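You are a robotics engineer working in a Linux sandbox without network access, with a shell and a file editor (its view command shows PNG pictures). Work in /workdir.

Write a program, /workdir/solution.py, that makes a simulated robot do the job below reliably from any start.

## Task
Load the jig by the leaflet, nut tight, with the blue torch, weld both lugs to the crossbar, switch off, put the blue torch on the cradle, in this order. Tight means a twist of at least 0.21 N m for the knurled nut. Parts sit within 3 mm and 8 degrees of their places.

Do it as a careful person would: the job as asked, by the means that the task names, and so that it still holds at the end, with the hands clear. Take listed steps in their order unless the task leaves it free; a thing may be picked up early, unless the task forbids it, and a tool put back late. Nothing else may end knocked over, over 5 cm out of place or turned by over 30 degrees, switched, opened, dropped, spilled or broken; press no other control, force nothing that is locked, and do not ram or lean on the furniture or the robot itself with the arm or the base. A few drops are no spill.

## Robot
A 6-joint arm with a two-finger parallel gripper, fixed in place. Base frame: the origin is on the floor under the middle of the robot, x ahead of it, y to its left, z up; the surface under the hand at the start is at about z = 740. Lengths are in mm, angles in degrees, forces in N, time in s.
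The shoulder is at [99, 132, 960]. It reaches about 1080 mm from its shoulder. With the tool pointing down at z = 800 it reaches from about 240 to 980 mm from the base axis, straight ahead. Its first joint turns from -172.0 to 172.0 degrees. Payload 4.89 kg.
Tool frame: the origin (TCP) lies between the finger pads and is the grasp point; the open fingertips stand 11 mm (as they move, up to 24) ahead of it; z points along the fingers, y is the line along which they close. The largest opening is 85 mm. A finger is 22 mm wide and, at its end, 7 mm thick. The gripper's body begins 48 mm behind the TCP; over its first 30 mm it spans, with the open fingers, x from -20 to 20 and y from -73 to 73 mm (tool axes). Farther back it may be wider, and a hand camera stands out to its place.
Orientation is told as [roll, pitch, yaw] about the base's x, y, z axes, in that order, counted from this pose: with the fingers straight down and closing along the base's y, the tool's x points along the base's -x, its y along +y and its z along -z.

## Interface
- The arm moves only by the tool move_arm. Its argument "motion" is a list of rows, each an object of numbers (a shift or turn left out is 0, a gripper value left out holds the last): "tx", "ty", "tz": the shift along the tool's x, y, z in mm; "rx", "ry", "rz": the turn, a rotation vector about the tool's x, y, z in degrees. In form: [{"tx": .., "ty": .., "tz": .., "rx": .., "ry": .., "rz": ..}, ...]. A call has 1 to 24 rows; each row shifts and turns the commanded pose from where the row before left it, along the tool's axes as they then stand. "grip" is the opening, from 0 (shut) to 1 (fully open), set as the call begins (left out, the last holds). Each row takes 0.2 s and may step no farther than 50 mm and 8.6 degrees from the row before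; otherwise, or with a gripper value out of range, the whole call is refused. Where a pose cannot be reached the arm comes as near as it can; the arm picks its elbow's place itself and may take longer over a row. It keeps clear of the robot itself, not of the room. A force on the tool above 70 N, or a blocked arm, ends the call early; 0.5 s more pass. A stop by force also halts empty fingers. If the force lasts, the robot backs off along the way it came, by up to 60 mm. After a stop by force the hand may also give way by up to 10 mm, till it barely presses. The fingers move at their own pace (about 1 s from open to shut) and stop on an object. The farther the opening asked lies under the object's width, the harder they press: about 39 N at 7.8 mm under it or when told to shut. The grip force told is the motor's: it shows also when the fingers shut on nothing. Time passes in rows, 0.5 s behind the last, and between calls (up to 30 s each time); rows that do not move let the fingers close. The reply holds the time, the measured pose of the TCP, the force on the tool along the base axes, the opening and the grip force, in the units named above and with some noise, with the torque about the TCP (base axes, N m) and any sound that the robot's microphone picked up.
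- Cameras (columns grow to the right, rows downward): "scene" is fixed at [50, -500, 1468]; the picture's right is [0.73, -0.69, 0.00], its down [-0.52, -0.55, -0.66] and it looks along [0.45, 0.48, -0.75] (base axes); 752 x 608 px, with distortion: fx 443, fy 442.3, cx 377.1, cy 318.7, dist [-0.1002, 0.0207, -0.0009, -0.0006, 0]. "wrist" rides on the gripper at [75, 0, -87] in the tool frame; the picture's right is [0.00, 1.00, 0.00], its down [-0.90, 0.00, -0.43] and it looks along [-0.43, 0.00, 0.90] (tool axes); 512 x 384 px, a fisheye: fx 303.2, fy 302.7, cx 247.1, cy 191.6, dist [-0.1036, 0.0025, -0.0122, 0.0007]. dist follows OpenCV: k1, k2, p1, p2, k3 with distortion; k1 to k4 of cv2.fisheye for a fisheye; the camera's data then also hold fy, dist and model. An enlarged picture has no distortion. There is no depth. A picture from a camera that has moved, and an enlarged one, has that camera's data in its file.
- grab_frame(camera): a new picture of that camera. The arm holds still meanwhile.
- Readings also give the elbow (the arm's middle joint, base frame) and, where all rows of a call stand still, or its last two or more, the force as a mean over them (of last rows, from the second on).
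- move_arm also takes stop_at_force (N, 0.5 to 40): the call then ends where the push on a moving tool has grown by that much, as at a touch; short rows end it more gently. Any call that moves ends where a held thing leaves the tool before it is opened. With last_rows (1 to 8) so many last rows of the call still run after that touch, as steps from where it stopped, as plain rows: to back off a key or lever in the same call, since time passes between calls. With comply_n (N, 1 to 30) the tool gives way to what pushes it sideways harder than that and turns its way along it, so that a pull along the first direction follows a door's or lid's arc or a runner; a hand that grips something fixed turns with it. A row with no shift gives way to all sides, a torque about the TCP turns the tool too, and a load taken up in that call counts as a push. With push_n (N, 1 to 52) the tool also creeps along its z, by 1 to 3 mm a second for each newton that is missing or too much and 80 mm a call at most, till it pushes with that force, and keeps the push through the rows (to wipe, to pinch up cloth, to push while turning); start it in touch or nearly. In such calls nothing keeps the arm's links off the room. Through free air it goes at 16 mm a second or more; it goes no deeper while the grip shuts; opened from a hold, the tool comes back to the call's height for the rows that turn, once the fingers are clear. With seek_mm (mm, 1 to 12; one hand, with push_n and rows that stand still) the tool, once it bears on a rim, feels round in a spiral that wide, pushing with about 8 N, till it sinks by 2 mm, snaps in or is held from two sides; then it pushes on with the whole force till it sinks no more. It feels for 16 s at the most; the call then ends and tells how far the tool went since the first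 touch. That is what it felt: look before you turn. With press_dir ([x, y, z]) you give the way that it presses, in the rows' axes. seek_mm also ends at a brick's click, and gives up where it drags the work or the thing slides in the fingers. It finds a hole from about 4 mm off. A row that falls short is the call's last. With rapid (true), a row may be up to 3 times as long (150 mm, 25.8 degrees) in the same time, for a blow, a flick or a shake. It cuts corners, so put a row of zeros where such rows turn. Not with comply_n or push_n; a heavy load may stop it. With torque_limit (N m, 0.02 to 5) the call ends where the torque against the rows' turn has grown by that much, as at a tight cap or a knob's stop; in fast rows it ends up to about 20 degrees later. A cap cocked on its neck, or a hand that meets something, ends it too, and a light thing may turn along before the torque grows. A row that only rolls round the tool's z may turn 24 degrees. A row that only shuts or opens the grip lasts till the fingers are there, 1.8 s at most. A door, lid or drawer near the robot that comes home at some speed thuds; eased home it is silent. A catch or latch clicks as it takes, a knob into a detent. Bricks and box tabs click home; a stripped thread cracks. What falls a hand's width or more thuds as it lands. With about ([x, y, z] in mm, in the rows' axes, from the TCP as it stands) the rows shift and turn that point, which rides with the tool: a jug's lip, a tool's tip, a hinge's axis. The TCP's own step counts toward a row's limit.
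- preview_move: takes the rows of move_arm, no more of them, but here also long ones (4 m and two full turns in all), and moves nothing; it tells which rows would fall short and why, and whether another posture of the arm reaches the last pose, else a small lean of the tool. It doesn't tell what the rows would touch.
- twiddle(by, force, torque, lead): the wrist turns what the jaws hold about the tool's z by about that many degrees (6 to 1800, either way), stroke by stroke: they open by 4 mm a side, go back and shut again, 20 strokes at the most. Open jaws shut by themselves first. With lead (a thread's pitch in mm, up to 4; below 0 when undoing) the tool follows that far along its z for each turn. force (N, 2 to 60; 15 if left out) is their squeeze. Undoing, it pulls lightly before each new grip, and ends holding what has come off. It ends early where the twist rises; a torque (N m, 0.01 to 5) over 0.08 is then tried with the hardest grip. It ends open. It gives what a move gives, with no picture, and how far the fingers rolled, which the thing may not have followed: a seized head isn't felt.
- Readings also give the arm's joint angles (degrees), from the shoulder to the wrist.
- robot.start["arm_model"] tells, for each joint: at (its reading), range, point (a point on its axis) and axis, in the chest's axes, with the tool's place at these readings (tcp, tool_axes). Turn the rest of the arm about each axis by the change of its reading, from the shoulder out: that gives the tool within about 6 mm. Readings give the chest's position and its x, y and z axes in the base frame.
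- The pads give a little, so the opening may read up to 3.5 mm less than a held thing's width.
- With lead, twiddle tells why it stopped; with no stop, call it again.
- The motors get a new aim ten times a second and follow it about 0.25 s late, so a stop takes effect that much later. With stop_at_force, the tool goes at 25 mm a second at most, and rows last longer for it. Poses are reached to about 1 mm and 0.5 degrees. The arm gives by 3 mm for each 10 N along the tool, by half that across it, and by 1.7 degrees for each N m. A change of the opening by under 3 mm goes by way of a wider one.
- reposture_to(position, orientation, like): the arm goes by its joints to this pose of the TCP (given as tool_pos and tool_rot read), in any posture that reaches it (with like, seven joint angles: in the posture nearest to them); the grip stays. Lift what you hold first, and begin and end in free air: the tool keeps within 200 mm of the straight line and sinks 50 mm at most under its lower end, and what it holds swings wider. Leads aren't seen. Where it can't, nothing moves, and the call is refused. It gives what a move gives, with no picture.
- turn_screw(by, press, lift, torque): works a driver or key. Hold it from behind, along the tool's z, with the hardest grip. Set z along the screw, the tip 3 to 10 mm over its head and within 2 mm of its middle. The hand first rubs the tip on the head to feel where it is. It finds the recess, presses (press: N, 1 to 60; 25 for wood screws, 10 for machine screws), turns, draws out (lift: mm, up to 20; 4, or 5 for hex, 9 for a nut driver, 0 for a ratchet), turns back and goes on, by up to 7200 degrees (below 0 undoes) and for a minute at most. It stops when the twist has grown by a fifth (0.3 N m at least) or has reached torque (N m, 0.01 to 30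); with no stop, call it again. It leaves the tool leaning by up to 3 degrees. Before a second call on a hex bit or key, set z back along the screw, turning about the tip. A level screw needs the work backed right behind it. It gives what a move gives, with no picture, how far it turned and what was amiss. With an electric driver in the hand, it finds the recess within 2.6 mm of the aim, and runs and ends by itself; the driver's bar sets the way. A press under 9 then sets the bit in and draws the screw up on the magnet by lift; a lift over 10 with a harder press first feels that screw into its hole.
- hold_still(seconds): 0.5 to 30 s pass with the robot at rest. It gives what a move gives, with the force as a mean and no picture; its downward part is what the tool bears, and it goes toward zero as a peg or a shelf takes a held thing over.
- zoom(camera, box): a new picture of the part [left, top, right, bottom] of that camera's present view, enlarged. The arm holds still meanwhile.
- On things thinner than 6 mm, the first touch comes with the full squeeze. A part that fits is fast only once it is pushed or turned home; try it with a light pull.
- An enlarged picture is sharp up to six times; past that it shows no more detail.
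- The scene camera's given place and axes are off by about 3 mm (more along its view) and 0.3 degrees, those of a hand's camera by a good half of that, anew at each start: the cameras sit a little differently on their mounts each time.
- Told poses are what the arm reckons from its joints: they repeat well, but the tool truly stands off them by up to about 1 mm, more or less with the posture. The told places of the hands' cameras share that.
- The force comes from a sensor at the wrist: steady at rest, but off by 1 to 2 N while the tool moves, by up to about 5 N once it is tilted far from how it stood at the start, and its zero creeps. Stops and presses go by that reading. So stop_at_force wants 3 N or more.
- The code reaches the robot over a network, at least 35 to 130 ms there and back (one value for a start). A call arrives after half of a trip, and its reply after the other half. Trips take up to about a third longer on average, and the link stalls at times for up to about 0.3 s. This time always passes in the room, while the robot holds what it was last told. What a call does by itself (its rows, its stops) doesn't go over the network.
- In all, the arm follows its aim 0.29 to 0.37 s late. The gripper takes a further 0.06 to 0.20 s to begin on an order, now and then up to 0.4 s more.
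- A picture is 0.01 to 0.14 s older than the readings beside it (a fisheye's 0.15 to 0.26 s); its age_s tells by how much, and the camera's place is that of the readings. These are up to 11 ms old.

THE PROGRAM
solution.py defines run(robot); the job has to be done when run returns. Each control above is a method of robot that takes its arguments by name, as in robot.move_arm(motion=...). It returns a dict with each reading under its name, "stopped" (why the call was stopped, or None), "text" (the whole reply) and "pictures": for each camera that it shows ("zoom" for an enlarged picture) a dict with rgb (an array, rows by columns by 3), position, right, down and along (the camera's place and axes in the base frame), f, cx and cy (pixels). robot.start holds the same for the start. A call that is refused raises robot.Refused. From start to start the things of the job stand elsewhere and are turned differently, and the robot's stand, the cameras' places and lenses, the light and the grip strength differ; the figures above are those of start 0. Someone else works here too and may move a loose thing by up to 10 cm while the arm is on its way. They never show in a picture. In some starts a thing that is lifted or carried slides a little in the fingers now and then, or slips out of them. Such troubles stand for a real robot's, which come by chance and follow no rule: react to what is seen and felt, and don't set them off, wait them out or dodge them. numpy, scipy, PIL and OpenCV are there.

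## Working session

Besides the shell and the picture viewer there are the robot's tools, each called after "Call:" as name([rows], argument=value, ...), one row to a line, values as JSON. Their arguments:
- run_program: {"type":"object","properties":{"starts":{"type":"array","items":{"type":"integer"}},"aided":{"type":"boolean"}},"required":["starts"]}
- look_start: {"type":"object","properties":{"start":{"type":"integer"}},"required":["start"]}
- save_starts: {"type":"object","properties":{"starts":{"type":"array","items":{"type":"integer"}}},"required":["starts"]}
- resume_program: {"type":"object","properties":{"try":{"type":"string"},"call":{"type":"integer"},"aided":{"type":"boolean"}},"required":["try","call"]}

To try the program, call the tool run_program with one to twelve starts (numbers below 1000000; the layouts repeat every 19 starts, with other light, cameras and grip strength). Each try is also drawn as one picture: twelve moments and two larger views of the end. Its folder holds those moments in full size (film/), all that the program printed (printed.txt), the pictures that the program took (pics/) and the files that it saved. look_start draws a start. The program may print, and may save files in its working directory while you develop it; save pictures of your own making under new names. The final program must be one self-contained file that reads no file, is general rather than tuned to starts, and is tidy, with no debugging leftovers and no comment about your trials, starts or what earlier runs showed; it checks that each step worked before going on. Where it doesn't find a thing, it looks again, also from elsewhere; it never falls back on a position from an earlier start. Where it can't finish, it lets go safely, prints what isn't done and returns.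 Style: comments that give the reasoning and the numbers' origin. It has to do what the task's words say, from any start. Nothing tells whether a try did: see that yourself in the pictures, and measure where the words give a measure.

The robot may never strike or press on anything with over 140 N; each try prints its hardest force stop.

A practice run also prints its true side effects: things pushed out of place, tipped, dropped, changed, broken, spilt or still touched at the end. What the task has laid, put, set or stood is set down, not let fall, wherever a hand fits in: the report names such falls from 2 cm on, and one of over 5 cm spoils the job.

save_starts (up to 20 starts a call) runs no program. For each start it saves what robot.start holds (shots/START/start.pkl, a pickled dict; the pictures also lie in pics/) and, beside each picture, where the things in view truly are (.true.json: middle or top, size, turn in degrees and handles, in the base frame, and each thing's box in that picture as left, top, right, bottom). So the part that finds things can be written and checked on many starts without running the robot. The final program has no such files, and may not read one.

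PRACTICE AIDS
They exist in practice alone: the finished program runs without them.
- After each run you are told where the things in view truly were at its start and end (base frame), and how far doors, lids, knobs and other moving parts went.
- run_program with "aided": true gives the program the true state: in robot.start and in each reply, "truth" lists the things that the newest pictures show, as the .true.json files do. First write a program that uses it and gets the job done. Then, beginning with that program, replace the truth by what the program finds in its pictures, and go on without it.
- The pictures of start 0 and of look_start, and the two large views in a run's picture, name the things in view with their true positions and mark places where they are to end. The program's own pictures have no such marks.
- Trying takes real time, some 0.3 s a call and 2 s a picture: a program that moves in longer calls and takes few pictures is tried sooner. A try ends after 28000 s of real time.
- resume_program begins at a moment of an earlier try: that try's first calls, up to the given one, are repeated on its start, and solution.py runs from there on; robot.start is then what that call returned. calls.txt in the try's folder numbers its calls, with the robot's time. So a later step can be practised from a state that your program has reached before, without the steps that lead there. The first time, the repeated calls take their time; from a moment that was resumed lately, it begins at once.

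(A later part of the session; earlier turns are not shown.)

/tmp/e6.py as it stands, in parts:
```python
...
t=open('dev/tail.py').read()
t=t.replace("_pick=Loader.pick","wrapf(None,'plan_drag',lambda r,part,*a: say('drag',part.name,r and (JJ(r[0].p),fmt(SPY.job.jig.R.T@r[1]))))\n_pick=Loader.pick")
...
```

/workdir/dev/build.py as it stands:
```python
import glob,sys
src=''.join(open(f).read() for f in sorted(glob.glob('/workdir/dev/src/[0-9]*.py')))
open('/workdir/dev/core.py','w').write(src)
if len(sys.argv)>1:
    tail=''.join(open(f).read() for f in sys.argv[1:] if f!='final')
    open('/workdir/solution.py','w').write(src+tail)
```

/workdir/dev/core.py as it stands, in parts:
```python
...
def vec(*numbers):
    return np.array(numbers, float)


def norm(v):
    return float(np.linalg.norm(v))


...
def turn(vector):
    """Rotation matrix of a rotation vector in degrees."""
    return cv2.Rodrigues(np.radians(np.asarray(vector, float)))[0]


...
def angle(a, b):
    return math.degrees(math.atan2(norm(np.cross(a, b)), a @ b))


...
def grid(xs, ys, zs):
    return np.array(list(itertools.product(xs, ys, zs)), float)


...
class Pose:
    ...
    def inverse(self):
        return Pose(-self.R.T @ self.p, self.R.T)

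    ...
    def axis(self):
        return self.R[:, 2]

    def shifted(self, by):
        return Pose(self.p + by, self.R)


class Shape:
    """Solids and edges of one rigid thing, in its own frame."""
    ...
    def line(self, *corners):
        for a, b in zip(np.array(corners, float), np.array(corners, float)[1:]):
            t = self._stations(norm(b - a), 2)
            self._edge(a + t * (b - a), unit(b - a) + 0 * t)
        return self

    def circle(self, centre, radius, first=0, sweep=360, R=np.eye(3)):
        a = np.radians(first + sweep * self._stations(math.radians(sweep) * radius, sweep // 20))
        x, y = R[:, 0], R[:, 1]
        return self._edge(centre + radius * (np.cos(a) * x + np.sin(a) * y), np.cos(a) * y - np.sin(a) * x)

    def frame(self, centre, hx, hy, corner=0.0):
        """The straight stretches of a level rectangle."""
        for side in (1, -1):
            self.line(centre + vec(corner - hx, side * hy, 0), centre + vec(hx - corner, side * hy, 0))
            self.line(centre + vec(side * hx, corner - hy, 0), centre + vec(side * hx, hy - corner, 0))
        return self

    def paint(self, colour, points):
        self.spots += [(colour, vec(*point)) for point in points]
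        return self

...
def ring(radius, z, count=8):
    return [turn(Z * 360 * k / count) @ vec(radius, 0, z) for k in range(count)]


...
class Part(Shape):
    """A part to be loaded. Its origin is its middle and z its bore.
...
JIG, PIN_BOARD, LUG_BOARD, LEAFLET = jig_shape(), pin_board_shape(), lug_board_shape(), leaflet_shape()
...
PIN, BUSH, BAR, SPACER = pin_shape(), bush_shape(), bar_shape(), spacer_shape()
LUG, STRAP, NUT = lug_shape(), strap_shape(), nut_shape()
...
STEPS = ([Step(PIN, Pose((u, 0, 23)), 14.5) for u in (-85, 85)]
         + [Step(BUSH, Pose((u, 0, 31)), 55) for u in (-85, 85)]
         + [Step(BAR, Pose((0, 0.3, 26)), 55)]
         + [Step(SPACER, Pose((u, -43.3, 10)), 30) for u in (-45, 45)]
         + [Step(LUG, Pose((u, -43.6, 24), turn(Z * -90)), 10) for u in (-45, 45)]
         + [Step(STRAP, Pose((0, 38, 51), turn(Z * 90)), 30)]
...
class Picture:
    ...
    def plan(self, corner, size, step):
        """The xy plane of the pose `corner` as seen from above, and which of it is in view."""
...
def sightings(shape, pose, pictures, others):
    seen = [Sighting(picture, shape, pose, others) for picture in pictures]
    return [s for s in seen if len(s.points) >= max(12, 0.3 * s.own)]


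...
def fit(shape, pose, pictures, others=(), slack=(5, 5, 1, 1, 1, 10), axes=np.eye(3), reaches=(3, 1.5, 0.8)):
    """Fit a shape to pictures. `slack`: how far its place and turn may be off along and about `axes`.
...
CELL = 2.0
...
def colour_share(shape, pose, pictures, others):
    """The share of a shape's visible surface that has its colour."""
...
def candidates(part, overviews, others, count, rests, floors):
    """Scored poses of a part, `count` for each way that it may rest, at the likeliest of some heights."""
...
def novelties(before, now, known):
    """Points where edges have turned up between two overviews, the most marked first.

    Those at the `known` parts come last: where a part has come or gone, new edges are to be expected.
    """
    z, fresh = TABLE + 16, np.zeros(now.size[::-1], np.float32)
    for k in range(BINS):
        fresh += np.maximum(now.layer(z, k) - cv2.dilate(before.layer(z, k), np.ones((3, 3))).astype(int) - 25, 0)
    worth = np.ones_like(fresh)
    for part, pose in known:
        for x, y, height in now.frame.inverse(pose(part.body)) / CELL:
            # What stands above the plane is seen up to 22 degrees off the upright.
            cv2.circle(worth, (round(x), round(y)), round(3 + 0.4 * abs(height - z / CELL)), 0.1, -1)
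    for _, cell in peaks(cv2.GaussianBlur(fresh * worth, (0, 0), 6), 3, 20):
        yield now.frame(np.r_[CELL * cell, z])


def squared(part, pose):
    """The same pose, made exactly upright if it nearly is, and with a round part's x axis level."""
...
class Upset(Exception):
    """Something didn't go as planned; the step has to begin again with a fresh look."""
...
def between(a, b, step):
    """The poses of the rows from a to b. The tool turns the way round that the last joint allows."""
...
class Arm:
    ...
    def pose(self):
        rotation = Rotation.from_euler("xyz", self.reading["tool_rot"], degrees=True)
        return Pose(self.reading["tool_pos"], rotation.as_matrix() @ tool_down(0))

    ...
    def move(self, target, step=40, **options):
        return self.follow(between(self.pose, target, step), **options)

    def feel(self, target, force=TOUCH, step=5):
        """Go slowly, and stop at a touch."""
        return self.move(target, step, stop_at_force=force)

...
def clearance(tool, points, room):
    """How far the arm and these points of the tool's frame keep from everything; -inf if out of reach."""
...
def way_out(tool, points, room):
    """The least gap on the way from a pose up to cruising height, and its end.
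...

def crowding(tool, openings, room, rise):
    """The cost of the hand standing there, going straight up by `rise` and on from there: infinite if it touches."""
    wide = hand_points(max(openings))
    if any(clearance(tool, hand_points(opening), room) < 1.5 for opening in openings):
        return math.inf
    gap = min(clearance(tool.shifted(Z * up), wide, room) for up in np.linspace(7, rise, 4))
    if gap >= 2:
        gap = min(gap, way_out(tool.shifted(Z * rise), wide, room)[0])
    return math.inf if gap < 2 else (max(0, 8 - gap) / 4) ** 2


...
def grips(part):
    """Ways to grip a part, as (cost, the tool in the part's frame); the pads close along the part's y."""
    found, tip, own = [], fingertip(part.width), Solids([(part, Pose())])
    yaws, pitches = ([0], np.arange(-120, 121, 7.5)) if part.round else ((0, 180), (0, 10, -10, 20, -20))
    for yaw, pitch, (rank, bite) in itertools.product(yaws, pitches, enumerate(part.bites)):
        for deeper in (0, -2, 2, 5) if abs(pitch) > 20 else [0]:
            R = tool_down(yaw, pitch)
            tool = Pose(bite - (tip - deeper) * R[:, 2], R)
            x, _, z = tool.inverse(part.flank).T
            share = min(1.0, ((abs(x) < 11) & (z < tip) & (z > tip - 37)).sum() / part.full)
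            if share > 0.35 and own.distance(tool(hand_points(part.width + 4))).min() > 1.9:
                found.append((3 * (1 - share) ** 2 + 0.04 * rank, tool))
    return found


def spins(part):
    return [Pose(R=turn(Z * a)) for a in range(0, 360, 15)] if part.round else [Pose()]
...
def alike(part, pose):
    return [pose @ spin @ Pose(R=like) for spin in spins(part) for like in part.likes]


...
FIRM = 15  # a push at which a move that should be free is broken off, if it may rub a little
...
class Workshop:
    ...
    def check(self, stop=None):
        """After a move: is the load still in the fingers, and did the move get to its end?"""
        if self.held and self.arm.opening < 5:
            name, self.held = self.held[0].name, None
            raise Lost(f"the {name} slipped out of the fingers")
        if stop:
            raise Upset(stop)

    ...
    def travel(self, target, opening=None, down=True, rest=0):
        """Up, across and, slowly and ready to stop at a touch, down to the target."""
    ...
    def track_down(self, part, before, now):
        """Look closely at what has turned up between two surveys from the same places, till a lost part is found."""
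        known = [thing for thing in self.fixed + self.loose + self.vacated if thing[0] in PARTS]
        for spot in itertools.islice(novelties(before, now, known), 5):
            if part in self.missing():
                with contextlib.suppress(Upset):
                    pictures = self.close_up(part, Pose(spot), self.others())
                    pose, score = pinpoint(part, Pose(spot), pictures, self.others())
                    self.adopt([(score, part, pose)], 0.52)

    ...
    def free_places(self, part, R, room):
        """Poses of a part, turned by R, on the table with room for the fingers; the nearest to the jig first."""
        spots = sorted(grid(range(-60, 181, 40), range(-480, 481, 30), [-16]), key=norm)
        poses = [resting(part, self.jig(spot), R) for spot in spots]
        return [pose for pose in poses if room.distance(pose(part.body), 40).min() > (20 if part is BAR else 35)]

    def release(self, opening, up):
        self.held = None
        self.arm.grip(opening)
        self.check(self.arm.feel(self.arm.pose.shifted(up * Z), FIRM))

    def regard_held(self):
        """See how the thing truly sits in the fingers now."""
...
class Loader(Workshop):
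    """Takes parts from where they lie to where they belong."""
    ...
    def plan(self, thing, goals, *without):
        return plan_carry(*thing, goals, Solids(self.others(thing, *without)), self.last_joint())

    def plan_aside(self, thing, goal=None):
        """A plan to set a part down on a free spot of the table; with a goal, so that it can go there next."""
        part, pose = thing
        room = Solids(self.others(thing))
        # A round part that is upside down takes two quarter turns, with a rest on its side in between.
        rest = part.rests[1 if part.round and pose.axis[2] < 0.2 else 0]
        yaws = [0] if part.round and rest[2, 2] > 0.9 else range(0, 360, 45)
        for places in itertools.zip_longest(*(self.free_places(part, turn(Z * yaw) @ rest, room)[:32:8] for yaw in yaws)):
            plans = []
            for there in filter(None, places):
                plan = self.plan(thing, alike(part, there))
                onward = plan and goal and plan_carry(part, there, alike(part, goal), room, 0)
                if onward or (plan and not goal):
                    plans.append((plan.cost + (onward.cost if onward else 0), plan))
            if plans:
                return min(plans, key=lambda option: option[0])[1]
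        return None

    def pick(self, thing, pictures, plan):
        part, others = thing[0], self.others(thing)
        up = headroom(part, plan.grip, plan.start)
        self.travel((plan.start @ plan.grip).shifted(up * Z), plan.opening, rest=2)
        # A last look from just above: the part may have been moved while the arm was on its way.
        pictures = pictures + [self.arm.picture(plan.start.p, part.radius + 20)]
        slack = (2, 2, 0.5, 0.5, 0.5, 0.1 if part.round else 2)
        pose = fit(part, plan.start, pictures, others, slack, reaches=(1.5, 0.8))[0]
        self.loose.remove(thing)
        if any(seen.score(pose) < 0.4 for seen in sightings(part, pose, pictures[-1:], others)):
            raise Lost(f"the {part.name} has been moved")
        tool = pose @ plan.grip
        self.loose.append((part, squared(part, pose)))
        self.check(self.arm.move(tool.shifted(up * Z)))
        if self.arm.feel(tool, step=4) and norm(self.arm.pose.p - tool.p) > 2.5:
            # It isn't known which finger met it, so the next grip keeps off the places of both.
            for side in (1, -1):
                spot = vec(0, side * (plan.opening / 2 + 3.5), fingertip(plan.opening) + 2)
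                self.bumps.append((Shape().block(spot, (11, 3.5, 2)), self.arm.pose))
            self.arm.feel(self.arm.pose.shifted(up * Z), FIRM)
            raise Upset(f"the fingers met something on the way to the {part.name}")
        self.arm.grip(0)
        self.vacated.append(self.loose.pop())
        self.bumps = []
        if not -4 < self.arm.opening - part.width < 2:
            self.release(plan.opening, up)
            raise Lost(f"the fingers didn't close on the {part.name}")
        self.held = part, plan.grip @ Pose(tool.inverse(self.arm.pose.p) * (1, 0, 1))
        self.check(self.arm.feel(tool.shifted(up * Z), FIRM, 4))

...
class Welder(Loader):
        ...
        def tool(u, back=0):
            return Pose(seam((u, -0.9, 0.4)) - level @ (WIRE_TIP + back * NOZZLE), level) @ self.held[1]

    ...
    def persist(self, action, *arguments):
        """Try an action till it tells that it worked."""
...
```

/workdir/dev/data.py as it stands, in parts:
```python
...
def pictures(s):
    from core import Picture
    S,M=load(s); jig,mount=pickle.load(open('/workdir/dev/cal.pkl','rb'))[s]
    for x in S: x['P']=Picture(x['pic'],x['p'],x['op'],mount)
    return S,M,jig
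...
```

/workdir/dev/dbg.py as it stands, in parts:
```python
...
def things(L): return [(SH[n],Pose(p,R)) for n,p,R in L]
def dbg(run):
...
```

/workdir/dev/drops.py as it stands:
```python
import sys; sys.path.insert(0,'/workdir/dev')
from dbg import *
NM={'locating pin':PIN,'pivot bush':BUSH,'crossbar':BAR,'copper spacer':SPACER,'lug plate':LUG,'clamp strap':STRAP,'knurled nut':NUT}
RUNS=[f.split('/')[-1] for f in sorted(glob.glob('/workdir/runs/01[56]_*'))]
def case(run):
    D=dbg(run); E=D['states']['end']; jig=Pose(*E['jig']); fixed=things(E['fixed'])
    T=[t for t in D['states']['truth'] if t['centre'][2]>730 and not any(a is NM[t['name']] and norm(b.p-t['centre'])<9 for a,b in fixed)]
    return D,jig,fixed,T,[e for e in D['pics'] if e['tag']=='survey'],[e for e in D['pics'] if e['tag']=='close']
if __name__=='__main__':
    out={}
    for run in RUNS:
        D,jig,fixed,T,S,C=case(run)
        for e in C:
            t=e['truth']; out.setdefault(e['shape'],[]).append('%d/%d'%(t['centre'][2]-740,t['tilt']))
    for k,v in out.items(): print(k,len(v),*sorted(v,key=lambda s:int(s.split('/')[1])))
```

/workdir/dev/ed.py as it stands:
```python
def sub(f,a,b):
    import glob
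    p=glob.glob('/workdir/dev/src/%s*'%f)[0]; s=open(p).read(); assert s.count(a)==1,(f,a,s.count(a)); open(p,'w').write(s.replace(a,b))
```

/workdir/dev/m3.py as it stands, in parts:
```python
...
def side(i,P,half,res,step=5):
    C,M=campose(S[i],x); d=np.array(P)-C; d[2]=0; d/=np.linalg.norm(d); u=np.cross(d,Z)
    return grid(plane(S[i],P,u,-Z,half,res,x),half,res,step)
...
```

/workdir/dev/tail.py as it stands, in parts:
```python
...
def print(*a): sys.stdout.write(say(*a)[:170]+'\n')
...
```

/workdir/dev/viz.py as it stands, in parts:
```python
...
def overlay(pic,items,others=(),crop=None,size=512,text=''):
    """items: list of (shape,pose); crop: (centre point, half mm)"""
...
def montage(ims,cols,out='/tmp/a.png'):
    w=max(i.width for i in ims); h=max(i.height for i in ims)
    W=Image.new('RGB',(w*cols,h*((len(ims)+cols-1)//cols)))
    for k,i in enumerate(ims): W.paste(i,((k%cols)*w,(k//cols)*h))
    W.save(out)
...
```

View /tmp/a.png

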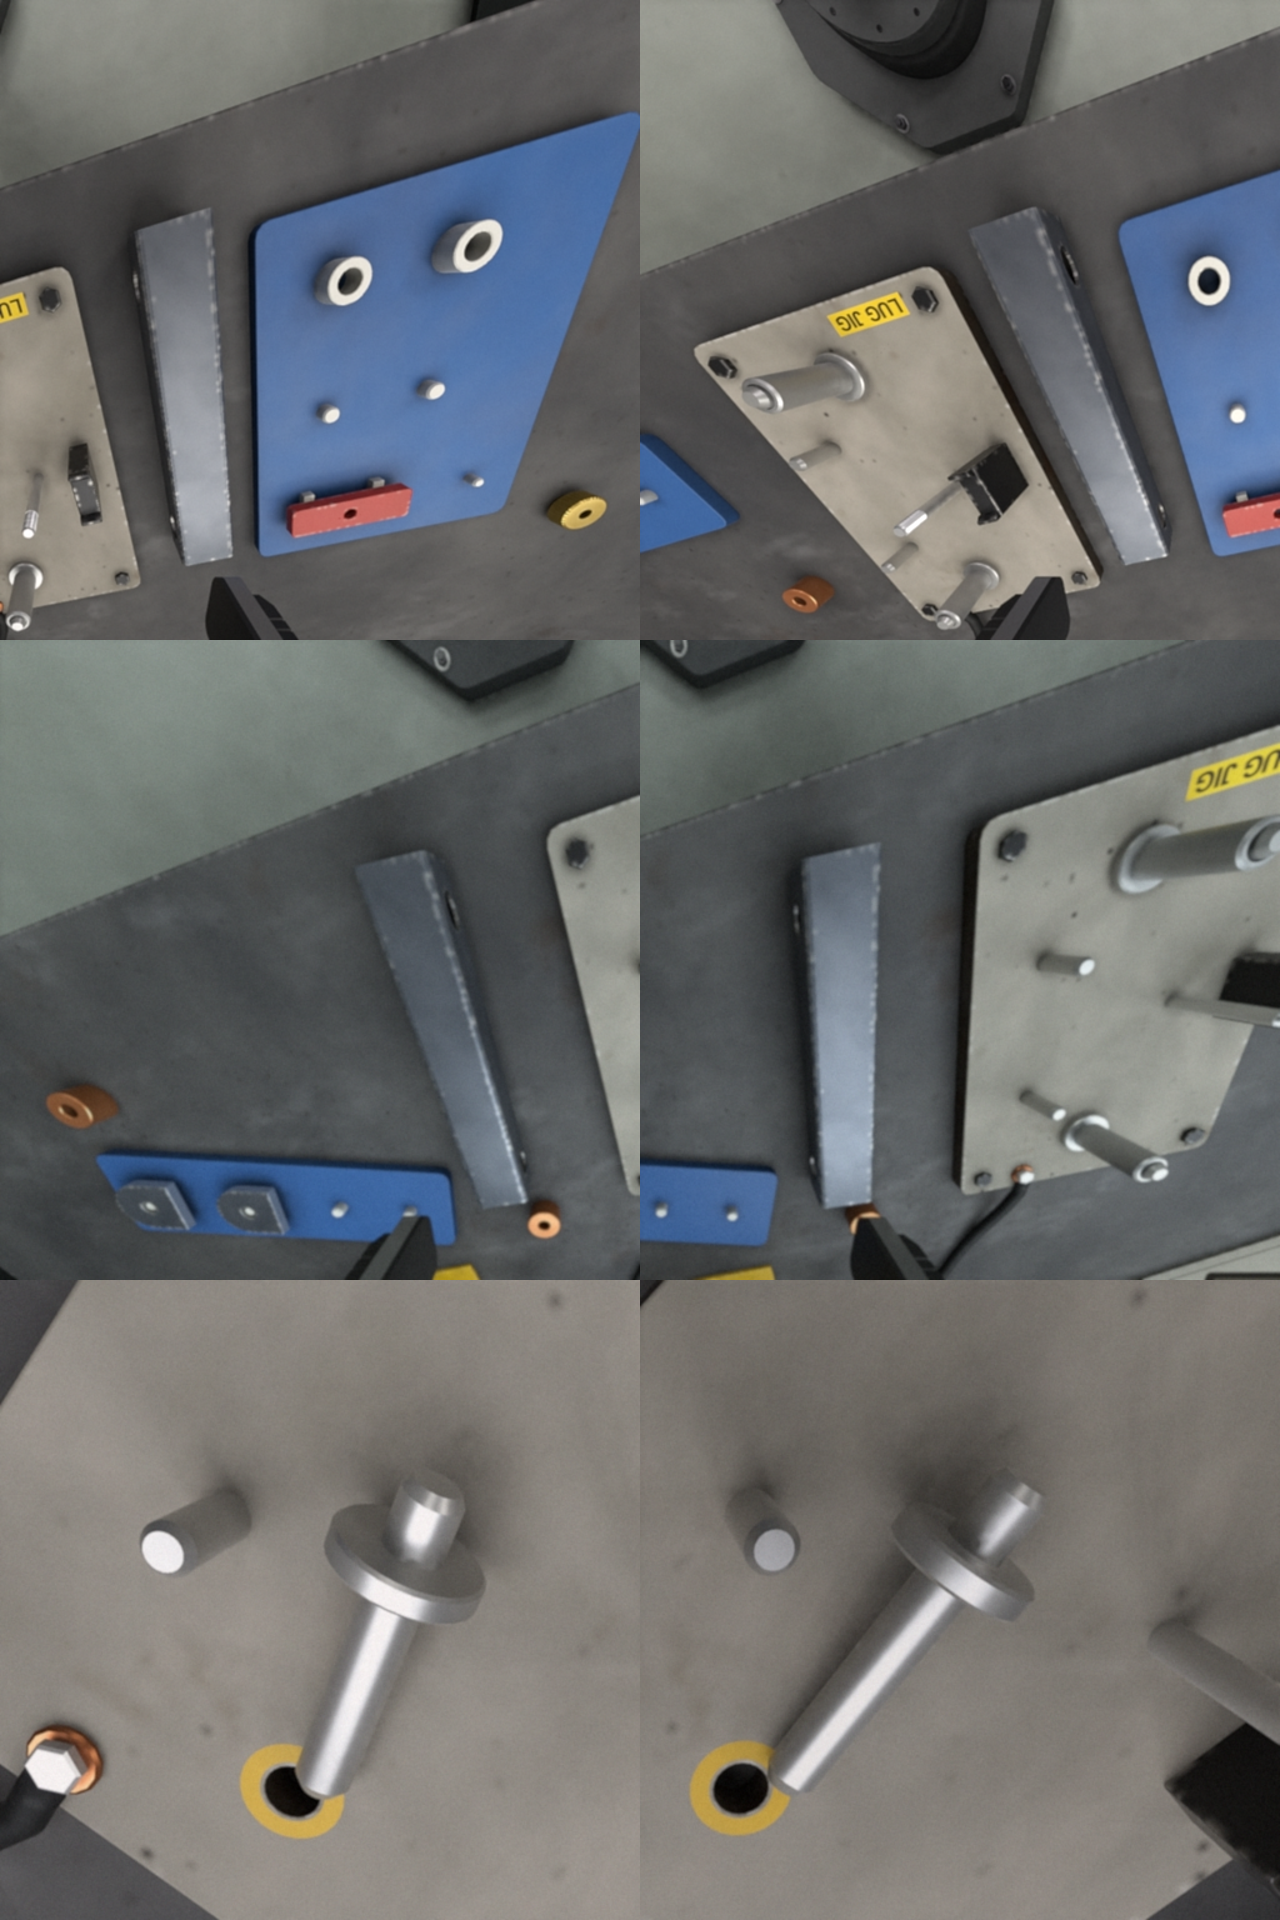

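```bash
cd /workdir && cp -r dev/src dev/src_v019 && cat > /tmp/e1.py <<'E'
import sys; sys.path.insert(0,'/workdir/dev')
from ed import sub
sub('2','''    tilts, for a round part: those in which a survey looks for it; at the first of them it lies on its side.
    """

    def __init__(self, name, count, width, tilts=(), likes=(), spacing=2.0):
        super().__init__(name, spacing)
        self.count, self.width, self.round = count, width, bool(tilts)
''','''    tilts: those in which a survey looks for it; at the first of them it lies on its side.
    """

    def __init__(self, name, count, width, tilts=(), likes=(), spacing=2.0, is_round=False):
        super().__init__(name, spacing)
        self.count, self.width, self.round = count, width, is_round
''')
sub('2','Part("pin", 2, 12, tilts=[99.5])','Part("pin", 2, 12, tilts=[99.5], is_round=True)')
sub('2','Part("bush", 2, 19, tilts=[90], likes=[X * 180])','Part("bush", 2, 19, tilts=[90], likes=[X * 180], is_round=True)')
sub('2','Part("spacer", 2, 28, tilts=[90, 55, 30], likes=[X * 180])','Part("spacer", 2, 28, tilts=[90, 55, 30], likes=[X * 180], is_round=True)')
sub('2','Part("nut", 1, 30, tilts=[90, 50, 25, 180])','Part("nut", 1, 30, tilts=[90, 50, 25, 180], is_round=True)')
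sub('2','Part("crossbar", 1, 40, likes=','Part("crossbar", 1, 40, tilts=[90], likes=')
sub('2','''        bar.line((110 * end, -16, z), (110 * end, 16, z)).circle(vec(85 * end, 0, z), 10)
''','''        bar.line((110 * end, -16, z), (110 * end, 16, z)).line((110 * end, z, -16), (110 * end, z, 16))
        bar.circle(vec(85 * end, 0, z), 10)
''')
sub('2','''    return bar.paint("grey", grid((-50, 0, 50), (-20, 0, 20), (0, 20)))
''','''    faces = [point + along * X for point in (20 * Y, -20 * Y, 20 * Z, -20 * Z) for along in (-50, 0, 50)]
    return bar.paint("grey", faces).paint("shiny", faces)
''')
sub('2','''PARTS = (BAR,''','''BAR_HOLES = Shape().circle(vec(85, 0, 20), 10).circle(vec(-85, 0, 20), 10)
PARTS = (BAR,''')
sub('4','''def pinpoint(part, guess''','''def by_its_holes(bar, pictures, others):
    """A crossbar's pose, rolled as needed: its outline is the same on all four sides, but only two have holes."""
    top = max((bar @ Pose(R=turn(X * roll)) for roll in range(0, 360, 90)), key=lambda side: side.axis[2])
    score = fit(BAR_HOLES, top, pictures, others, (3, 2, 2, 0.1, 1, 1), top.R)[1]
    return top if score > 0.5 else top @ Pose(R=turn(X * 90))


def pinpoint(part, guess''')
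sub('4','''        pose = squared(part, pose)
        ups =''','''        pose = squared(part, by_its_holes(pose, pictures, others) if part is BAR else pose)
        ups =''')
sub('4','''    turns = ([X * tilt for tilt in range(0, 181, 15)] if part.round else
             [0 * X, X * 90, Y * -90] + ring(13, 0, 6) + ring(26, 0, 8))
''','''    if part.round:
        rests = [turn(X * tilt) for tilt in range(0, 181, 15)]
    else:
        rests = [turn(tilt) @ rest for rest in part.rests for tilt in [0 * X] + ring(13, 0, 6) + ring(26, 0, 8)]
        rests += {LUG: [turn(X * 90), turn(Y * -90)], STRAP: [turn(X * 90)], BAR: []}[part]
''')
sub('4','candidates(part, overviews, others, 3, map(turn, turns), range(0, 65, 8))','candidates(part, overviews, others, 3, rests, range(0, 65, 8))')
E
python3 /tmp/e1.py && python3 dev/build.py && cat > /tmp/b1.py <<'E'
import sys; sys.path.insert(0,'/workdir/dev')
from dbg import *
import time
# hole test + score on all crossbar exams, without the full search
for f in sorted(glob.glob('/workdir/runs/01[5679]_start*')):
    r=f.split('/')[-1]
    if not glob.glob(f+'/dbg.pkl'): continue
    D=dbg(r)
    for e in D['pics']:
        if e['tag']=='exam' and e['shape']=='crossbar':
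            pics=e['load'](); pose=Pose(*e['pose']); o=things(e['others'])
            top = max((pose @ Pose(R=turn(X * roll)) for roll in range(0, 360, 90)), key=lambda side: side.axis[2])
            h=fit(BAR_HOLES, top, pics, o, (3, 2, 2, 0.1, 1, 1), top.R)[1]
            p=by_its_holes(pose,pics,o); q,s=fit(BAR,p,pics,o,(2,2,1,1,1,2))
            print(r,e['n'],'tilt %.0f'%angle(pose.axis,Z),'holes %.2f'%h,'score %.2f'%s,'colour %.2f'%colour_share(BAR,q,pics,o),'moved %.1f'%norm(q.p-pose.p),flush=True)
E
OMP_NUM_THREADS=1 python3 /tmp/b1.py
```

```text
015_start19 148 tilt 0 holes 1.00 score 0.90 colour 0.78 moved 0.2
015_start20 127 tilt 0 holes 0.98 score 0.85 colour 0.67 moved 0.5
015_start21 161 tilt 0 holes 0.99 score 0.88 colour 0.75 moved 0.2
015_start22 216 tilt 0 holes 0.98 score 0.87 colour 0.71 moved 0.3
015_start24 151 tilt 0 holes 0.99 score 0.88 colour 0.75 moved 0.2
015_start26 127 tilt 0 holes 0.99 score 0.83 colour 0.71 moved 0.3
015_start29 127 tilt 0 holes 0.99 score 0.88 colour 0.71 moved 0.2
015_start29 159 tilt 0 holes 0.99 score 0.91 colour 0.72 moved 0.1
015_start31 127 tilt 0 holes 1.00 score 0.87 colour 0.71 moved 0.1
015_start33 224 tilt 0 holes 1.00 score 0.90 colour 0.72 moved 0.2
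015_start35 127 tilt 0 holes 1.00 score 0.87 colour 0.75 moved 0.1
015_start36 117 tilt 0 holes 0.99 score 0.87 colour 0.71 moved 0.2
015_start37 98 tilt 0 holes 0.88 score 0.86 colour 0.72 moved 0.4
016_start23 86 tilt 0 holes 0.98 score 0.84 colour 0.71 moved 0.5
016_start25 85 tilt 0 holes 1.00 score 0.93 colour 0.62 moved 0.2
016_start27 85 tilt 0 holes 1.00 score 0.86 colour 0.71 moved 0.2
016_start28 100 tilt 0 holes 0.78 score 0.79 colour 0.71 moved 0.4
016_start30 107 tilt 0 holes 1.00 score 0.90 colour 0.75 moved 0.2
016_start32 85 tilt 0 holes 0.83 score 0.77 colour 0.72 moved 0.4
016_start34 86 tilt 0 holes 0.98 score 0.90 colour 0.67 moved 0.5
016_start38 74 tilt 0 holes 0.89 score 0.79 colour 0.68 moved 0.6
016_start40 85 tilt 0 holes 0.90 score 0.81 colour 0.67 moved 0.1
016_start41 84 tilt 0 holes 0.99 score 0.88 colour 0.71 moved 0.7
016_start43 86 tilt 0 holes 1.00 score 0.93 colour 0.67 moved 0.2
016_start55 86 tilt 0 holes 0.95 score 0.80 colour 0.75 moved 0.2
017_start100 152 tilt 0 holes 0.96 score 0.86 colour 0.71 moved 0.4
017_start101 128 tilt 0 holes 0.96 score 0.84 colour 0.71 moved 0.2
017_start102 128 tilt 0 holes 0.97 score 0.85 colour 0.72 moved 0.3
017_start102 159 tilt 0 holes 1.00 score 0.85 colour 0.72 moved 0.3
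017_start103 132 tilt 0 holes 0.84 score 0.78 colour 0.75 moved 0.4
017_start112 128 tilt 0 holes 0.96 score 0.88 colour 0.75 moved 0.3
017_start95 128 tilt 0 holes 0.81 score 0.80 colour 0.78 moved 0.2
017_start96 128 tilt 0 holes 0.92 score 0.83 colour 0.71 moved 0.3
017_start97 152 tilt 0 holes 0.86 score 0.81 colour 0.75 moved 0.2
017_start98 194 tilt 0 holes 0.94 score 0.85 colour 0.72 moved 0.2
017_start99 156 tilt 0 holes 0.94 score 0.88 colour 0.72 moved 0.7
019_start23 224 tilt 0 holes 0.97 score 0.83 colour 0.75 moved 0.7
019_start23 259 tilt 90 holes 0.45 score 0.28 colour 0.75 moved 1.7
019_start23 263 tilt 0 holes 0.03 score 0.64 colour 0.83 moved 0.5
019_start23 335 tilt 90 holes 0.02 score 0.66 colour 0.75 moved 0.6
019_start23 339 tilt 90 holes 0.02 score 0.65 colour 0.75 moved 0.1
019_start23 349 tilt 90 holes 0.02 score 0.68 colour 0.75 moved 0.7
019_start23 353 tilt 90 holes 0.02 score 0.67 colour 0.75 moved 0.5
019_start23 363 tilt 90 holes 0.02 score 0.69 colour 0.75 moved 0.3
019_start23 367 tilt 90 holes 0.02 score 0.69 colour 0.75 moved 0.4
019_start23 377 tilt 90 holes 0.02 score 0.69 colour 0.71 moved 0.5
019_start23 381 tilt 90 holes 0.01 score 0.69 colour 0.75 moved 0.4
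019_start23 391 tilt 90 holes 0.02 score 0.69 colour 0.75 moved 0.5
019_start23 395 tilt 90 holes 0.02 score 0.68 colour 0.75 moved 0.4
019_start23 405 tilt 90 holes 0.01 score 0.69 colour 0.75 moved 0.3
019_start23 409 tilt 90 holes 0.02 score 0.70 colour 0.75 moved 0.3
019_start23 419 tilt 90 holes 0.02 score 0.69 colour 0.75 moved 0.4
019_start23 423 tilt 90 holes 0.02 score 0.67 colour 0.75 moved 0.8
019_start23 433 tilt 90 holes 0.02 score 0.69 colour 0.75 moved 0.2
019_start23 437 tilt 90 holes 0.02 score 0.68 colour 0.75 moved 0.6
019_start23 447 tilt 90 holes 0.02 score 0.69 colour 0.75 moved 0.5
019_start23 451 tilt 90 holes 0.02 score 0.68 colour 0.75 moved 0.6
019_start23 461 tilt 90 holes 0.02 score 0.70 colour 0.75 moved 0.5
019_start23 465 tilt 90 holes 0.01 score 0.66 colour 0.75 moved 0.4
019_start25 295 tilt 0 holes 1.00 score 0.88 colour 0.72 moved 0.1
019_start25 329 tilt 0 holes 0.99 score 0.86 colour 0.72 moved 0.1
019_start27 196 tilt 0 holes 1.00 score 0.89 colour 0.75 moved 0.4
019_start27 231 tilt 0 holes 1.00 score 0.91 colour 0.72 moved 0.9
019_start27 235 tilt 0 holes 1.00 score 0.85 colour 0.73 moved 0.6
019_start28 231 tilt 0 holes 0.74 score 0.70 colour 0.72 moved 0.7
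019_start28 266 tilt 90 holes 0.07 score 0.39 colour 0.75 moved 0.5
019_start28 270 tilt 88 holes 0.03 score 0.36 colour 0.75 moved 0.1
019_start28 274 tilt 14 holes 0.21 score 0.44 colour 0.86 moved 1.1
019_start28 278 tilt 85 holes 0.04 score 0.42 colour 0.50 moved 0.6
019_start28 282 tilt 21 holes 0.08 score 0.62 colour 0.62 moved 0.2
019_start28 286 tilt 21 holes 0.08 score 0.72 colour 0.71 moved 0.3
019_start28 356 tilt 90 holes 0.03 score 0.66 colour 0.75 moved 0.4
019_start28 360 tilt 90 holes 0.02 score 0.65 colour 0.75 moved 0.4
019_start28 370 tilt 90 holes 0.02 score 0.60 colour 0.71 moved 0.4
019_start28 374 tilt 90 holes 0.03 score 0.63 colour 0.71 moved 0.7
019_start28 384 tilt 90 holes 0.03 score 0.60 colour 0.71 moved 0.8
019_start28 388 tilt 90 holes 0.03 score 0.61 colour 0.71 moved 0.6
019_start28 398 tilt 0 holes 0.06 score 0.59 colour 0.71 moved 0.7
019_start28 431 tilt 0 holes 0.06 score 0.75 colour 0.83 moved 0.5
019_start28 435 tilt 83 holes 0.03 score 0.57 colour 0.83 moved 2.8
019_start28 439 tilt 83 holes 0.02 score 0.56 colour 0.83 moved 3.1
019_start28 449 tilt 90 holes 0.02 score 0.59 colour 0.71 moved 0.6
019_start28 453 tilt 90 holes 0.03 score 0.62 colour 0.71 moved 0.3
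019_start28 463 tilt 0 holes 0.06 score 0.57 colour 0.71 moved 0.6
019_start28 496 tilt 90 holes 0.04 score 0.67 colour 0.75 moved 1.3
019_start28 500 tilt 90 holes 0.02 score 0.64 colour 0.75 moved 0.5
019_start28 504 tilt 90 holes 0.02 score 0.64 colour 0.75 moved 0.3
019_start28 514 tilt 90 holes 0.03 score 0.57 colour 0.71 moved 0.5
019_start28 518 tilt 0 holes 0.09 score 0.54 colour 0.71 moved 0.5
019_start28 542 tilt 90 holes 0.03 score 0.69 colour 0.79 moved 0.6
019_start28 546 tilt 90 holes 0.03 score 0.71 colour 0.79 moved 0.4
019_start28 550 tilt 90 holes 0.02 score 0.70 colour 0.79 moved 0.5
019_start28 554 tilt 90 holes 0.05 score 0.71 colour 0.83 moved 0.4
019_start28 558 tilt 0 holes 0.02 score 0.71 colour 0.73 moved 0.2
019_start28 622 tilt 90 holes 0.02 score 0.62 colour 0.75 moved 0.2
019_start28 626 tilt 90 holes 0.02 score 0.64 colour 0.75 moved 0.3
019_start30 230 tilt 0 holes 1.00 score 0.89 colour 0.71 moved 0.1
019_start30 265 tilt 0 holes 1.00 score 0.90 colour 0.72 moved 0.1
019_start30 293 tilt 0 holes 0.99 score 0.91 colour 0.83 moved 0.2
019_start30 297 tilt 0 holes 1.00 score 0.89 colour 0.72 moved 0.2
019_start32 271 tilt 0 holes 0.94 score 0.80 colour 0.75 moved 0.6
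019_start32 306 tilt 0 holes 0.86 score 0.83 colour 0.72 moved 0.3
019_start41 206 tilt 0 holes 1.00 score 0.88 colour 0.72 moved 0.2
019_start41 241 tilt 90 holes 0.07 score 0.51 colour 0.54 moved 0.6
019_start41 245 tilt 80 holes 0.06 score 0.47 colour 0.50 moved 0.3
019_start41 249 tilt 80 holes 0.04 score 0.45 colour 0.50 moved 0.1
019_start41 259 tilt 35 holes 0.13 score 0.21 colour 0.54 moved 0.3
019_start41 283 tilt 90 holes 0.08 score 0.50 colour 0.50 moved 0.5
019_start41 287 tilt 80 holes 0.04 score 0.45 colour 0.50 moved 0.2
019_start41 291 tilt 80 holes 0.04 score 0.47 colour 0.50 moved 0.3
019_start41 301 tilt 74 holes 0.06 score 0.50 colour 0.50 moved 0.1
019_start41 305 tilt 82 holes 0.05 score 0.46 colour 0.50 moved 0.3
019_start41 315 tilt 20 holes 0.05 score 0.54 colour 0.50 moved 1.2
019_start41 339 tilt 90 holes 0.06 score 0.52 colour 0.50 moved 0.8
019_start41 343 tilt 80 holes 0.03 score 0.44 colour 0.50 moved 0.4
019_start41 347 tilt 78 holes 0.04 score 0.47 colour 0.50 moved 0.1
019_start41 357 tilt 75 holes 0.04 score 0.47 colour 0.50 moved 0.1
019_start41 361 tilt 83 holes 0.04 score 0.48 colour 0.50 moved 0.3
019_start41 371 tilt 34 holes 0.18 score 0.23 colour 0.54 moved 0.2
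019_start41 395 tilt 90 holes 0.05 score 0.49 colour 0.50 moved 0.6
019_start41 399 tilt 9 holes 0.02 score 0.72 colour 0.88 moved 0.2
019_start41 403 tilt 90 holes 0.02 score 0.62 colour 0.88 moved 0.7
019_start41 407 tilt 90 holes 0.02 score 0.68 colour 0.88 moved 0.4
019_start41 417 tilt 90 holes 0.09 score 0.59 colour 0.77 moved 0.0
019_start41 421 tilt 87 holes 0.06 score 0.64 colour 0.79 moved 0.3
019_start41 431 tilt 78 holes 0.04 score 0.62 colour 0.83 moved 0.2
019_start41 435 tilt 76 holes 0.02 score 0.67 colour 0.83 moved 2.1
```

```bash
cd /workdir && cat > /tmp/e2.py <<'E'
import sys; sys.path.insert(0,'/workdir/dev')
from ed import sub
sub('6','''def crowding(tool, openings, room, rise):
    """The cost of the hand standing there, going straight up by `rise` and on from there: infinite if it touches."""''','''def raised(tool, rise):
    """The tool's pose so much higher, the steepest way that lies in the plane of its pads."""
    closing = tool.R[:, 1]
    way = Z - closing[2] * closing
    return tool.shifted(rise * way / way[2])


def crowding(tool, openings, room, rise):
    """The cost of the hand standing there, going up by `rise` and on from there: infinite if it touches."""''')
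sub('6','clearance(tool.shifted(Z * up), wide, room) for up in','clearance(raised(tool, up), wide, room) for up in')
sub('6','way_out(tool.shifted(Z * rise), wide, room)','way_out(raised(tool, rise), wide, room)')
sub('6','''                found.append((3 * (1 - share) ** 2 + 0.04 * rank, tool))
    return found
''','''                found.append((3 * (1 - share) ** 2 + 0.04 * rank, tool))
    if part is BAR:  # a square tube that lies on its side can be gripped just the same
        found += [(cost, Pose(R=turn(X * roll)) @ tool) for cost, tool in found for roll in (90, -90)]
    return found
''')
sub('7','''        self.check(self.arm.feel(self.arm.pose.shifted(up * Z), FIRM))

    def regard_held''','''        self.check(self.arm.feel(raised(self.arm.pose, up), FIRM))

    def regard_held''')
sub('7','''        # A round part that is upside down takes two quarter turns, with a rest on its side in between.
        rest = part.rests[1 if part.round and pose.axis[2] < 0.2 else 0]
        yaws = [0] if part.round and rest[2, 2] > 0.9 else range(0, 360, 45)
        for places in itertools.zip_longest(*(self.free_places(part, turn(Z * yaw) @ rest, room)[:32:8] for yaw in yaws)):
''','''        rest = part.rests[0]
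        if part.round and pose.axis[2] < 0.2:
            rest = part.rests[1]  # upside down, it takes two quarter turns, with a rest on its side in between
        elif part is BAR and pose.axis[2] < 0.7:
            rest = turn(X * 35)  # the hand can't roll it all the way, but set on its edge past 45 degrees it tips over
        yaws = [0] if part.round and rest[2, 2] > 0.9 else range(0, 360, 45)
        free = [self.free_places(part, turn(Z * yaw) @ rest, room)[:32:8] for yaw in yaws]
        for places in itertools.zip_longest(*free):
''')
sub('7','self.travel((plan.start @ plan.grip).shifted(up * Z), plan.opening, rest=2)','self.travel(raised(plan.start @ plan.grip, up), plan.opening, rest=2)')
sub('7','''        pose = fit(part, plan.start, pictures, others, slack, reaches=(1.5, 0.8))[0]
        self.loose.remove(thing)
        if any(seen.score(pose) < 0.4 for seen in sightings(part, pose, pictures[-1:], others)):''','''        pose, score = fit(part, plan.start, pictures, others, slack, reaches=(1.5, 0.8))
        self.loose.remove(thing)
        if any(seen.score(pose) < min(0.4, 0.65 * score) for seen in sightings(part, pose, pictures[-1:], others)):''')
sub('7','self.check(self.arm.move(tool.shifted(up * Z)))\n        if self.arm.feel(tool, step=4)','self.check(self.arm.move(raised(tool, up)))\n        if self.arm.feel(tool, step=4)')
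sub('7','''            self.arm.feel(self.arm.pose.shifted(up * Z), FIRM)
            raise Upset(f"the fingers met''','''            self.arm.feel(raised(self.arm.pose, up), FIRM)
            raise Upset(f"the fingers met''')
sub('7','self.check(self.arm.feel(tool.shifted(up * Z), FIRM, 4))','self.check(self.arm.feel(raised(tool, up), FIRM, 4))')
sub('7','if thing[0] in PARTS]','if thing[0] in (LEAFLET, *PARTS)]')
sub('4','''    Those at the `known` parts come last: where a part has come or gone, new edges are to be expected.''','''    Those at the `known` things come last: new edges are to be expected at tall things, and where parts came or went.''')
sub('4','''    for part, pose in known:
        for x, y, height in now.frame.inverse(pose(part.body)) / CELL:''','''    for shape, pose in known:
        for x, y, height in now.frame.inverse(pose(shape.body)) / CELL:''')
E
python3 /tmp/e2.py && python3 dev/build.py && cat /tmp/t10.py | head -40; cat dev/ev_survey.py; cat dev/ev_plan.py
```

```text
import sys; sys.path.insert(0,'/workdir/dev')
from core import *
import core,time,pickle
SH={s.name:s for s in vars(core).values() if isinstance(s,Shape)}
def world(s):
    return [[(SH[n],Pose(p,R)) for n,p,R in L] for L in pickle.load(open('/tmp/w%d.pkl'%s,'rb'))]
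if __name__=='__main__':
  for s in map(int,sys.argv[1:]):
    fx,loose=world(s); jig=fx[0][1]; out=[]; t0=time.time()
    for part,goal,depth in STEPS:
        best=None
        for th in sorted([t for t in loose if t[0] is part],key=lambda t:norm(t[1].p-jig.p)):
            room=Solids(fx+[t for t in loose if t is not th])
            t1=time.time(); pl=plan_carry(part,th[1],alike(part,jig@goal),room,0); t1=time.time()-t1
            if pl:
                if pl.cost>1 or t1>3: out.append('%s/%d c%.1f lean %d→%d op%d t%d;'%(part.name[:3],angle(th[1].axis,Z),pl.cost,angle((pl.start@pl.grip).axis,-Z),angle((pl.goal@pl.grip).axis,-Z),pl.opening-part.width,t1))
                break
            out.append('NONE %s/%d %s t%d;'%(part.name,angle(th[1].axis,Z),jig.inverse(th[1].p).round(),t1))
        loose.remove(th); fx.append((part,jig@goal))
    print(s,*out,round(time.time()-t0),flush=True)
import sys; sys.path.insert(0,'/workdir/dev')
from drops import *
import time
cv2.setNumThreads(1)
for run in RUNS:
    if len(sys.argv)>1 and not any(a in run for a in sys.argv[1:]): continue
    D,jig,fixed,T,S,C=case(run)
    w=Workshop.__new__(Workshop); w.jig=jig; w.fixed=fixed; w.mirages=[]
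    for e in S[-2:]:
        t0=time.time(); ov=Overview(e['load'](),jig((90,0,0)),(310,700),jig.R)
        got=find_parts(ov,w.wanted(),[],fixed,w.seems); out=[]
        for sh,q in got:
            d=min([norm(q.p-t['centre']) for t in T if NM[t['name']] is sh]+[99])
            if d>8: out.append('FP %s%s/%d'%(sh.name[:3],jig.inverse(q.p).astype(int),angle(q.axis,Z)))
        for t in T:
            if not any(sh is NM[t['name']] and norm(q.p-t['centre'])<8 for sh,q in got): out.append('MISS %s%s/%d'%(NM[t['name']].name[:3],jig.inverse(t['centre']).astype(int),t['tilt']))
        print(run,e['n'],len(T),*out,'| %ds'%(time.time()-t0),flush=True)
import sys; sys.path.insert(0,'/workdir/dev')
from drops import *
import time
res=[r for k in (0,1) for r in pickle.load(open('/tmp/close%d.pkl'%k,'rb'))]
cnt=collections.Counter()
def worlds():
  for run in RUNS:
    D,jig,fixed,T,S,C=case(run); first=things(S[0]['loose'])
    for r in res:
        if r[0]!=run or not r[6]: continue
        P=SH[r[2]]; pose=Pose(r[3],r[4]); k=next(i for i,s in enumerate(STEPS) if s.part is P)
        w=Loader.__new__(Loader); w.jig=jig; w.bumps=[]; w.last_joint=lambda:0; w.nudges=0
        done=[(s.part,jig@s.place) for s in STEPS[:k]]
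        w.fixed=[x for x in fixed if x[0] not in PARTS]+done
        later={s.part for s in STEPS[k+1:]}-{P}
        w.loose=[x for x in first if x[0] in later and Solids([x]).distance(pose(P.body)).min()>-1]
        if Solids(done).distance(pose(P.body)).min()<-2: continue
        thing=(P,pose); w.loose.append(thing)
        yield run,r[1],w,thing,jig@STEPS[k].place
if __name__=='__main__':
  for run,n,w,thing,goal in worlds():
    P,pose=thing; t0=time.time()
    how='direct' if w.plan(thing,alike(P,goal)) else 'aside' if w.plan_aside(thing,goal) else 'NONE'
    cnt[how]+=1
    if how!='direct' or time.time()-t0>15: print(how,run,n,P.name,w.jig.inverse(pose.p).astype(int),'up',pose.R[2].round(2),'%.0fs'%(time.time()-t0),flush=True)
  print(cnt)
```

```bash
cd /workdir && cat > /tmp/b2.py <<'E'
import sys; sys.path.insert(0,'/workdir/dev')
from dbg import *
import time
cv2.setNumThreads(1)
ims=[]
for a in sys.argv[2:]:
    r,n=a.split(':'); D=dbg('019_start'+r)
    e=[e for e in D['pics'] if e['n']==int(n) and e['tag']=='exam'][0]
    pics=e['load'](); o=things(e['others']); t0=time.time()
    pose,s=pinpoint(BAR,Pose(*e['guess']),pics,o); t1=time.time()
    w=Loader.__new__(Loader); w.jig=dict(o)[JIG]; w.bumps=[]; w.last_joint=lambda:0
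    w.fixed=[x for x in o if x[0] not in PARTS or x[0] in (PIN,BUSH)]; w.loose=[x for x in o if x not in w.fixed]
    th=(BAR,pose); w.loose.append(th); goal=w.jig@STEPS[4].place
    pl=w.plan(th,alike(BAR,goal)); how='direct'
    if not pl and s>.45: pl=w.plan_aside(th,goal); how='aside'
    print(a,w.jig.inverse(pose.p).round(),'tilt %.0f slope %.0f'%(angle(pose.axis,Z),90-angle(pose.R[:,0],Z)),'%.2f'%s,'%.0fs'%(t1-t0),how,pl and ('c%.1f lean %d>%d'%(pl.cost,angle((pl.start@pl.grip).axis,-Z),angle((pl.goal@pl.grip).axis,-Z)),w.jig.inverse(pl.goal.p).round()),'%.0fs'%(time.time()-t1),flush=True)
    ims.append(overlay(pics[0],[(BAR,pose)],o,size=380,text=a))
montage(ims,4,sys.argv[1])
E
export OMP_NUM_THREADS=1; timeout 560 python3 /tmp/b2.py /tmp/a.png 23:259 23:263 23:335 41:241 41:399 41:407 41:431 > /tmp/o1 2>&1 & timeout 560 python3 /tmp/b2.py /tmp/b.png 28:266 28:278 28:282 28:286 28:398 28:435 28:518 > /tmp/o2 2>&1; wait; cat /tmp/o1 /tmp/o2
```

```text
23:259 [26. 13. 25.] tilt 90 slope 0 0.68 50s aside ('c9.8 lean 0>55', array([-20., 480.,  10.])) 10s
23:263 [26. 13. 25.] tilt 90 slope -0 0.65 57s aside ('c9.8 lean 0>55', array([-20., 480.,  10.])) 11s
23:335 [-18. 150.   3.] tilt 90 slope -0 0.66 57s aside ('c9.7 lean 0>55', array([-20., 480.,  10.])) 15s
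41:241 [-26.  11.  22.] tilt 81 slope -1 0.72 48s aside ('c10.2 lean 9>55', array([  60., -420.,   10.])) 5s
41:399 [-28.  10.  27.] tilt 81 slope -1 0.71 45s aside ('c10.0 lean 9>55', array([  60., -420.,   10.])) 6s
41:407 [-27.  12.  26.] tilt 90 slope -0 0.71 47s aside ('c9.7 lean 0>55', array([  60., -420.,   10.])) 7s
41:431 [-57.  23.  26.] tilt 78 slope -1 0.63 45s aside ('c10.3 lean 11>55', array([  60., -420.,   10.])) 6s
28:266 [-0. 14. 77.] tilt 68 slope -1 0.71 49s aside ('c11.8 lean 24>55', array([ -20., -150.,   10.])) 7s
28:278 [-28. -36.  53.] tilt 83 slope -20 0.42 56s direct None 1s
28:282 [-0. 15. 75.] tilt 68 slope -2 0.76 55s aside ('c11.8 lean 25>55', array([ -20., -150.,   10.])) 8s
28:286 [-0. 14. 77.] tilt 68 slope -1 0.72 50s aside ('c11.7 lean 24>55', array([ -20., -150.,   10.])) 6s
28:398 [ -21. -174.    4.] tilt 90 slope -0 0.55 43s aside ('c9.6 lean 0>55', array([ -20., -150.,   10.])) 11s
28:435 [ -28. -173.    4.] tilt 90 slope -0 0.61 43s aside ('c9.6 lean 0>55', array([ -20., -150.,   10.])) 10s
28:518 [  -8. -193.    4.] tilt 90 slope 0 0.53 42s aside ('c9.6 lean 0>55', array([ -20., -150.,   10.])) 11s
```

```bash
cd /workdir && cat > /tmp/x1.py <<'E'
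def test(j):
    j.loose=[t for t in j.loose if t[0] is not BAR]
    j.persist(j.try_step,*STEPS[4])
E
python3 dev/resume.py 019_start23 220 /tmp/x1.py; sed -n 330,337p runs/019_start23/calls.txt | cut -c1-150
```

```text
states at [8, 52, 138, 196, 220, 470]
330 699.4 s move_arm
331 702.9 s move_arm
332 704.5 s move_arm
333 704.6 s zoom
334 706.5 s move_arm
335 706.6 s zoom
336 737.9 s move_arm
337 737.9 s zoom
```

Call:
resume_program(try="019_start23", call=235, aided=true)

```text
start 23: the program ran to its end; ended at 796 s after 120 calls; force stops 0; side effects: none; picture: runs/020_start23/film.png
truly, at the start (base frame, mm): crossbar middle [677.0, -301.0, 760.0], turned -130.0 degrees; locating pin middle [815.0, -332.0, 777.0], turned -43.0 degrees; pivot bush middle [865.0, -217.0, 777.0], turned 137.0 degrees; copper spacer middle [236.0, -503.0, 750.0], turned -91.0 degrees; lug plate middle [267.0, -588.0, 763.0], turned -134.0 degrees; locating pin middle [517.0, -364.0, 793.0], turned -148.0 degrees; pivot bush middle [822.0, -141.0, 777.0], turned 171.0 degrees; copper spacer middle [469.0, -549.0, 750.0], turned -144.0 degrees; lug plate middle [212.0, -646.0, 763.0], turned -134.0 degrees; clamp strap middle [787.0, -251.0, 764.0], turned -135.0 degrees; knurled nut middle [960.0, -157.0, 748.0], turned 164.0 degrees; blue torch middle [479.0, -738.0, 807.0], turned -135.0 degrees; cradle top [460.0, -756.0, 819.0], turned -135.0 degrees; blue lug board middle [283.0, -571.0, 752.0], turned -134.0 degrees; red torch button middle [492.0, -724.0, 856.0], slid to -0.0 (shut 0.0, open 4.0)
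truly, at the end (base frame, mm): crossbar middle [543.0, -374.0, 782.0], turned 45.0 degrees; locating pin middle [604.0, -435.0, 779.0], turned 165.0 degrees; pivot bush middle [484.0, -314.0, 787.0], turned 60.0 degrees; copper spacer middle [236.0, -503.0, 750.0], turned -91.0 degrees; lug plate middle [267.0, -588.0, 763.0], turned -134.0 degrees; locating pin middle [484.0, -314.0, 779.0], turned -163.0 degrees; pivot bush middle [604.0, -434.0, 787.0], turned 121.0 degrees; copper spacer middle [469.0, -549.0, 750.0], turned -144.0 degrees; lug plate middle [212.0, -646.0, 763.0], turned -134.0 degrees; clamp strap middle [787.0, -250.0, 764.0], turned -135.0 degrees; knurled nut middle [960.0, -157.0, 748.0], turned 164.0 degrees; blue torch middle [479.0, -738.0, 807.0], turned -135.0 degrees; cradle top [460.0, -756.0, 819.0], turned -135.0 degrees; red torch button middle [492.0, -724.0, 856.0], slid to -0.0 (shut 0.0, open 4.0); blue lug board middle [283.0, -571.0, 752.0], turned -134.0 degrees; blue pin board middle [756.0, -169.0, 754.0], turned -135.0 degrees
truly, parts that move: red torch button slides from 0 (shut) to 4 (open) mm: -0 at the start, -0 to -0 on the way, -0 at the end
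[89 t700] Once more: the crossbar won't go to its place
```

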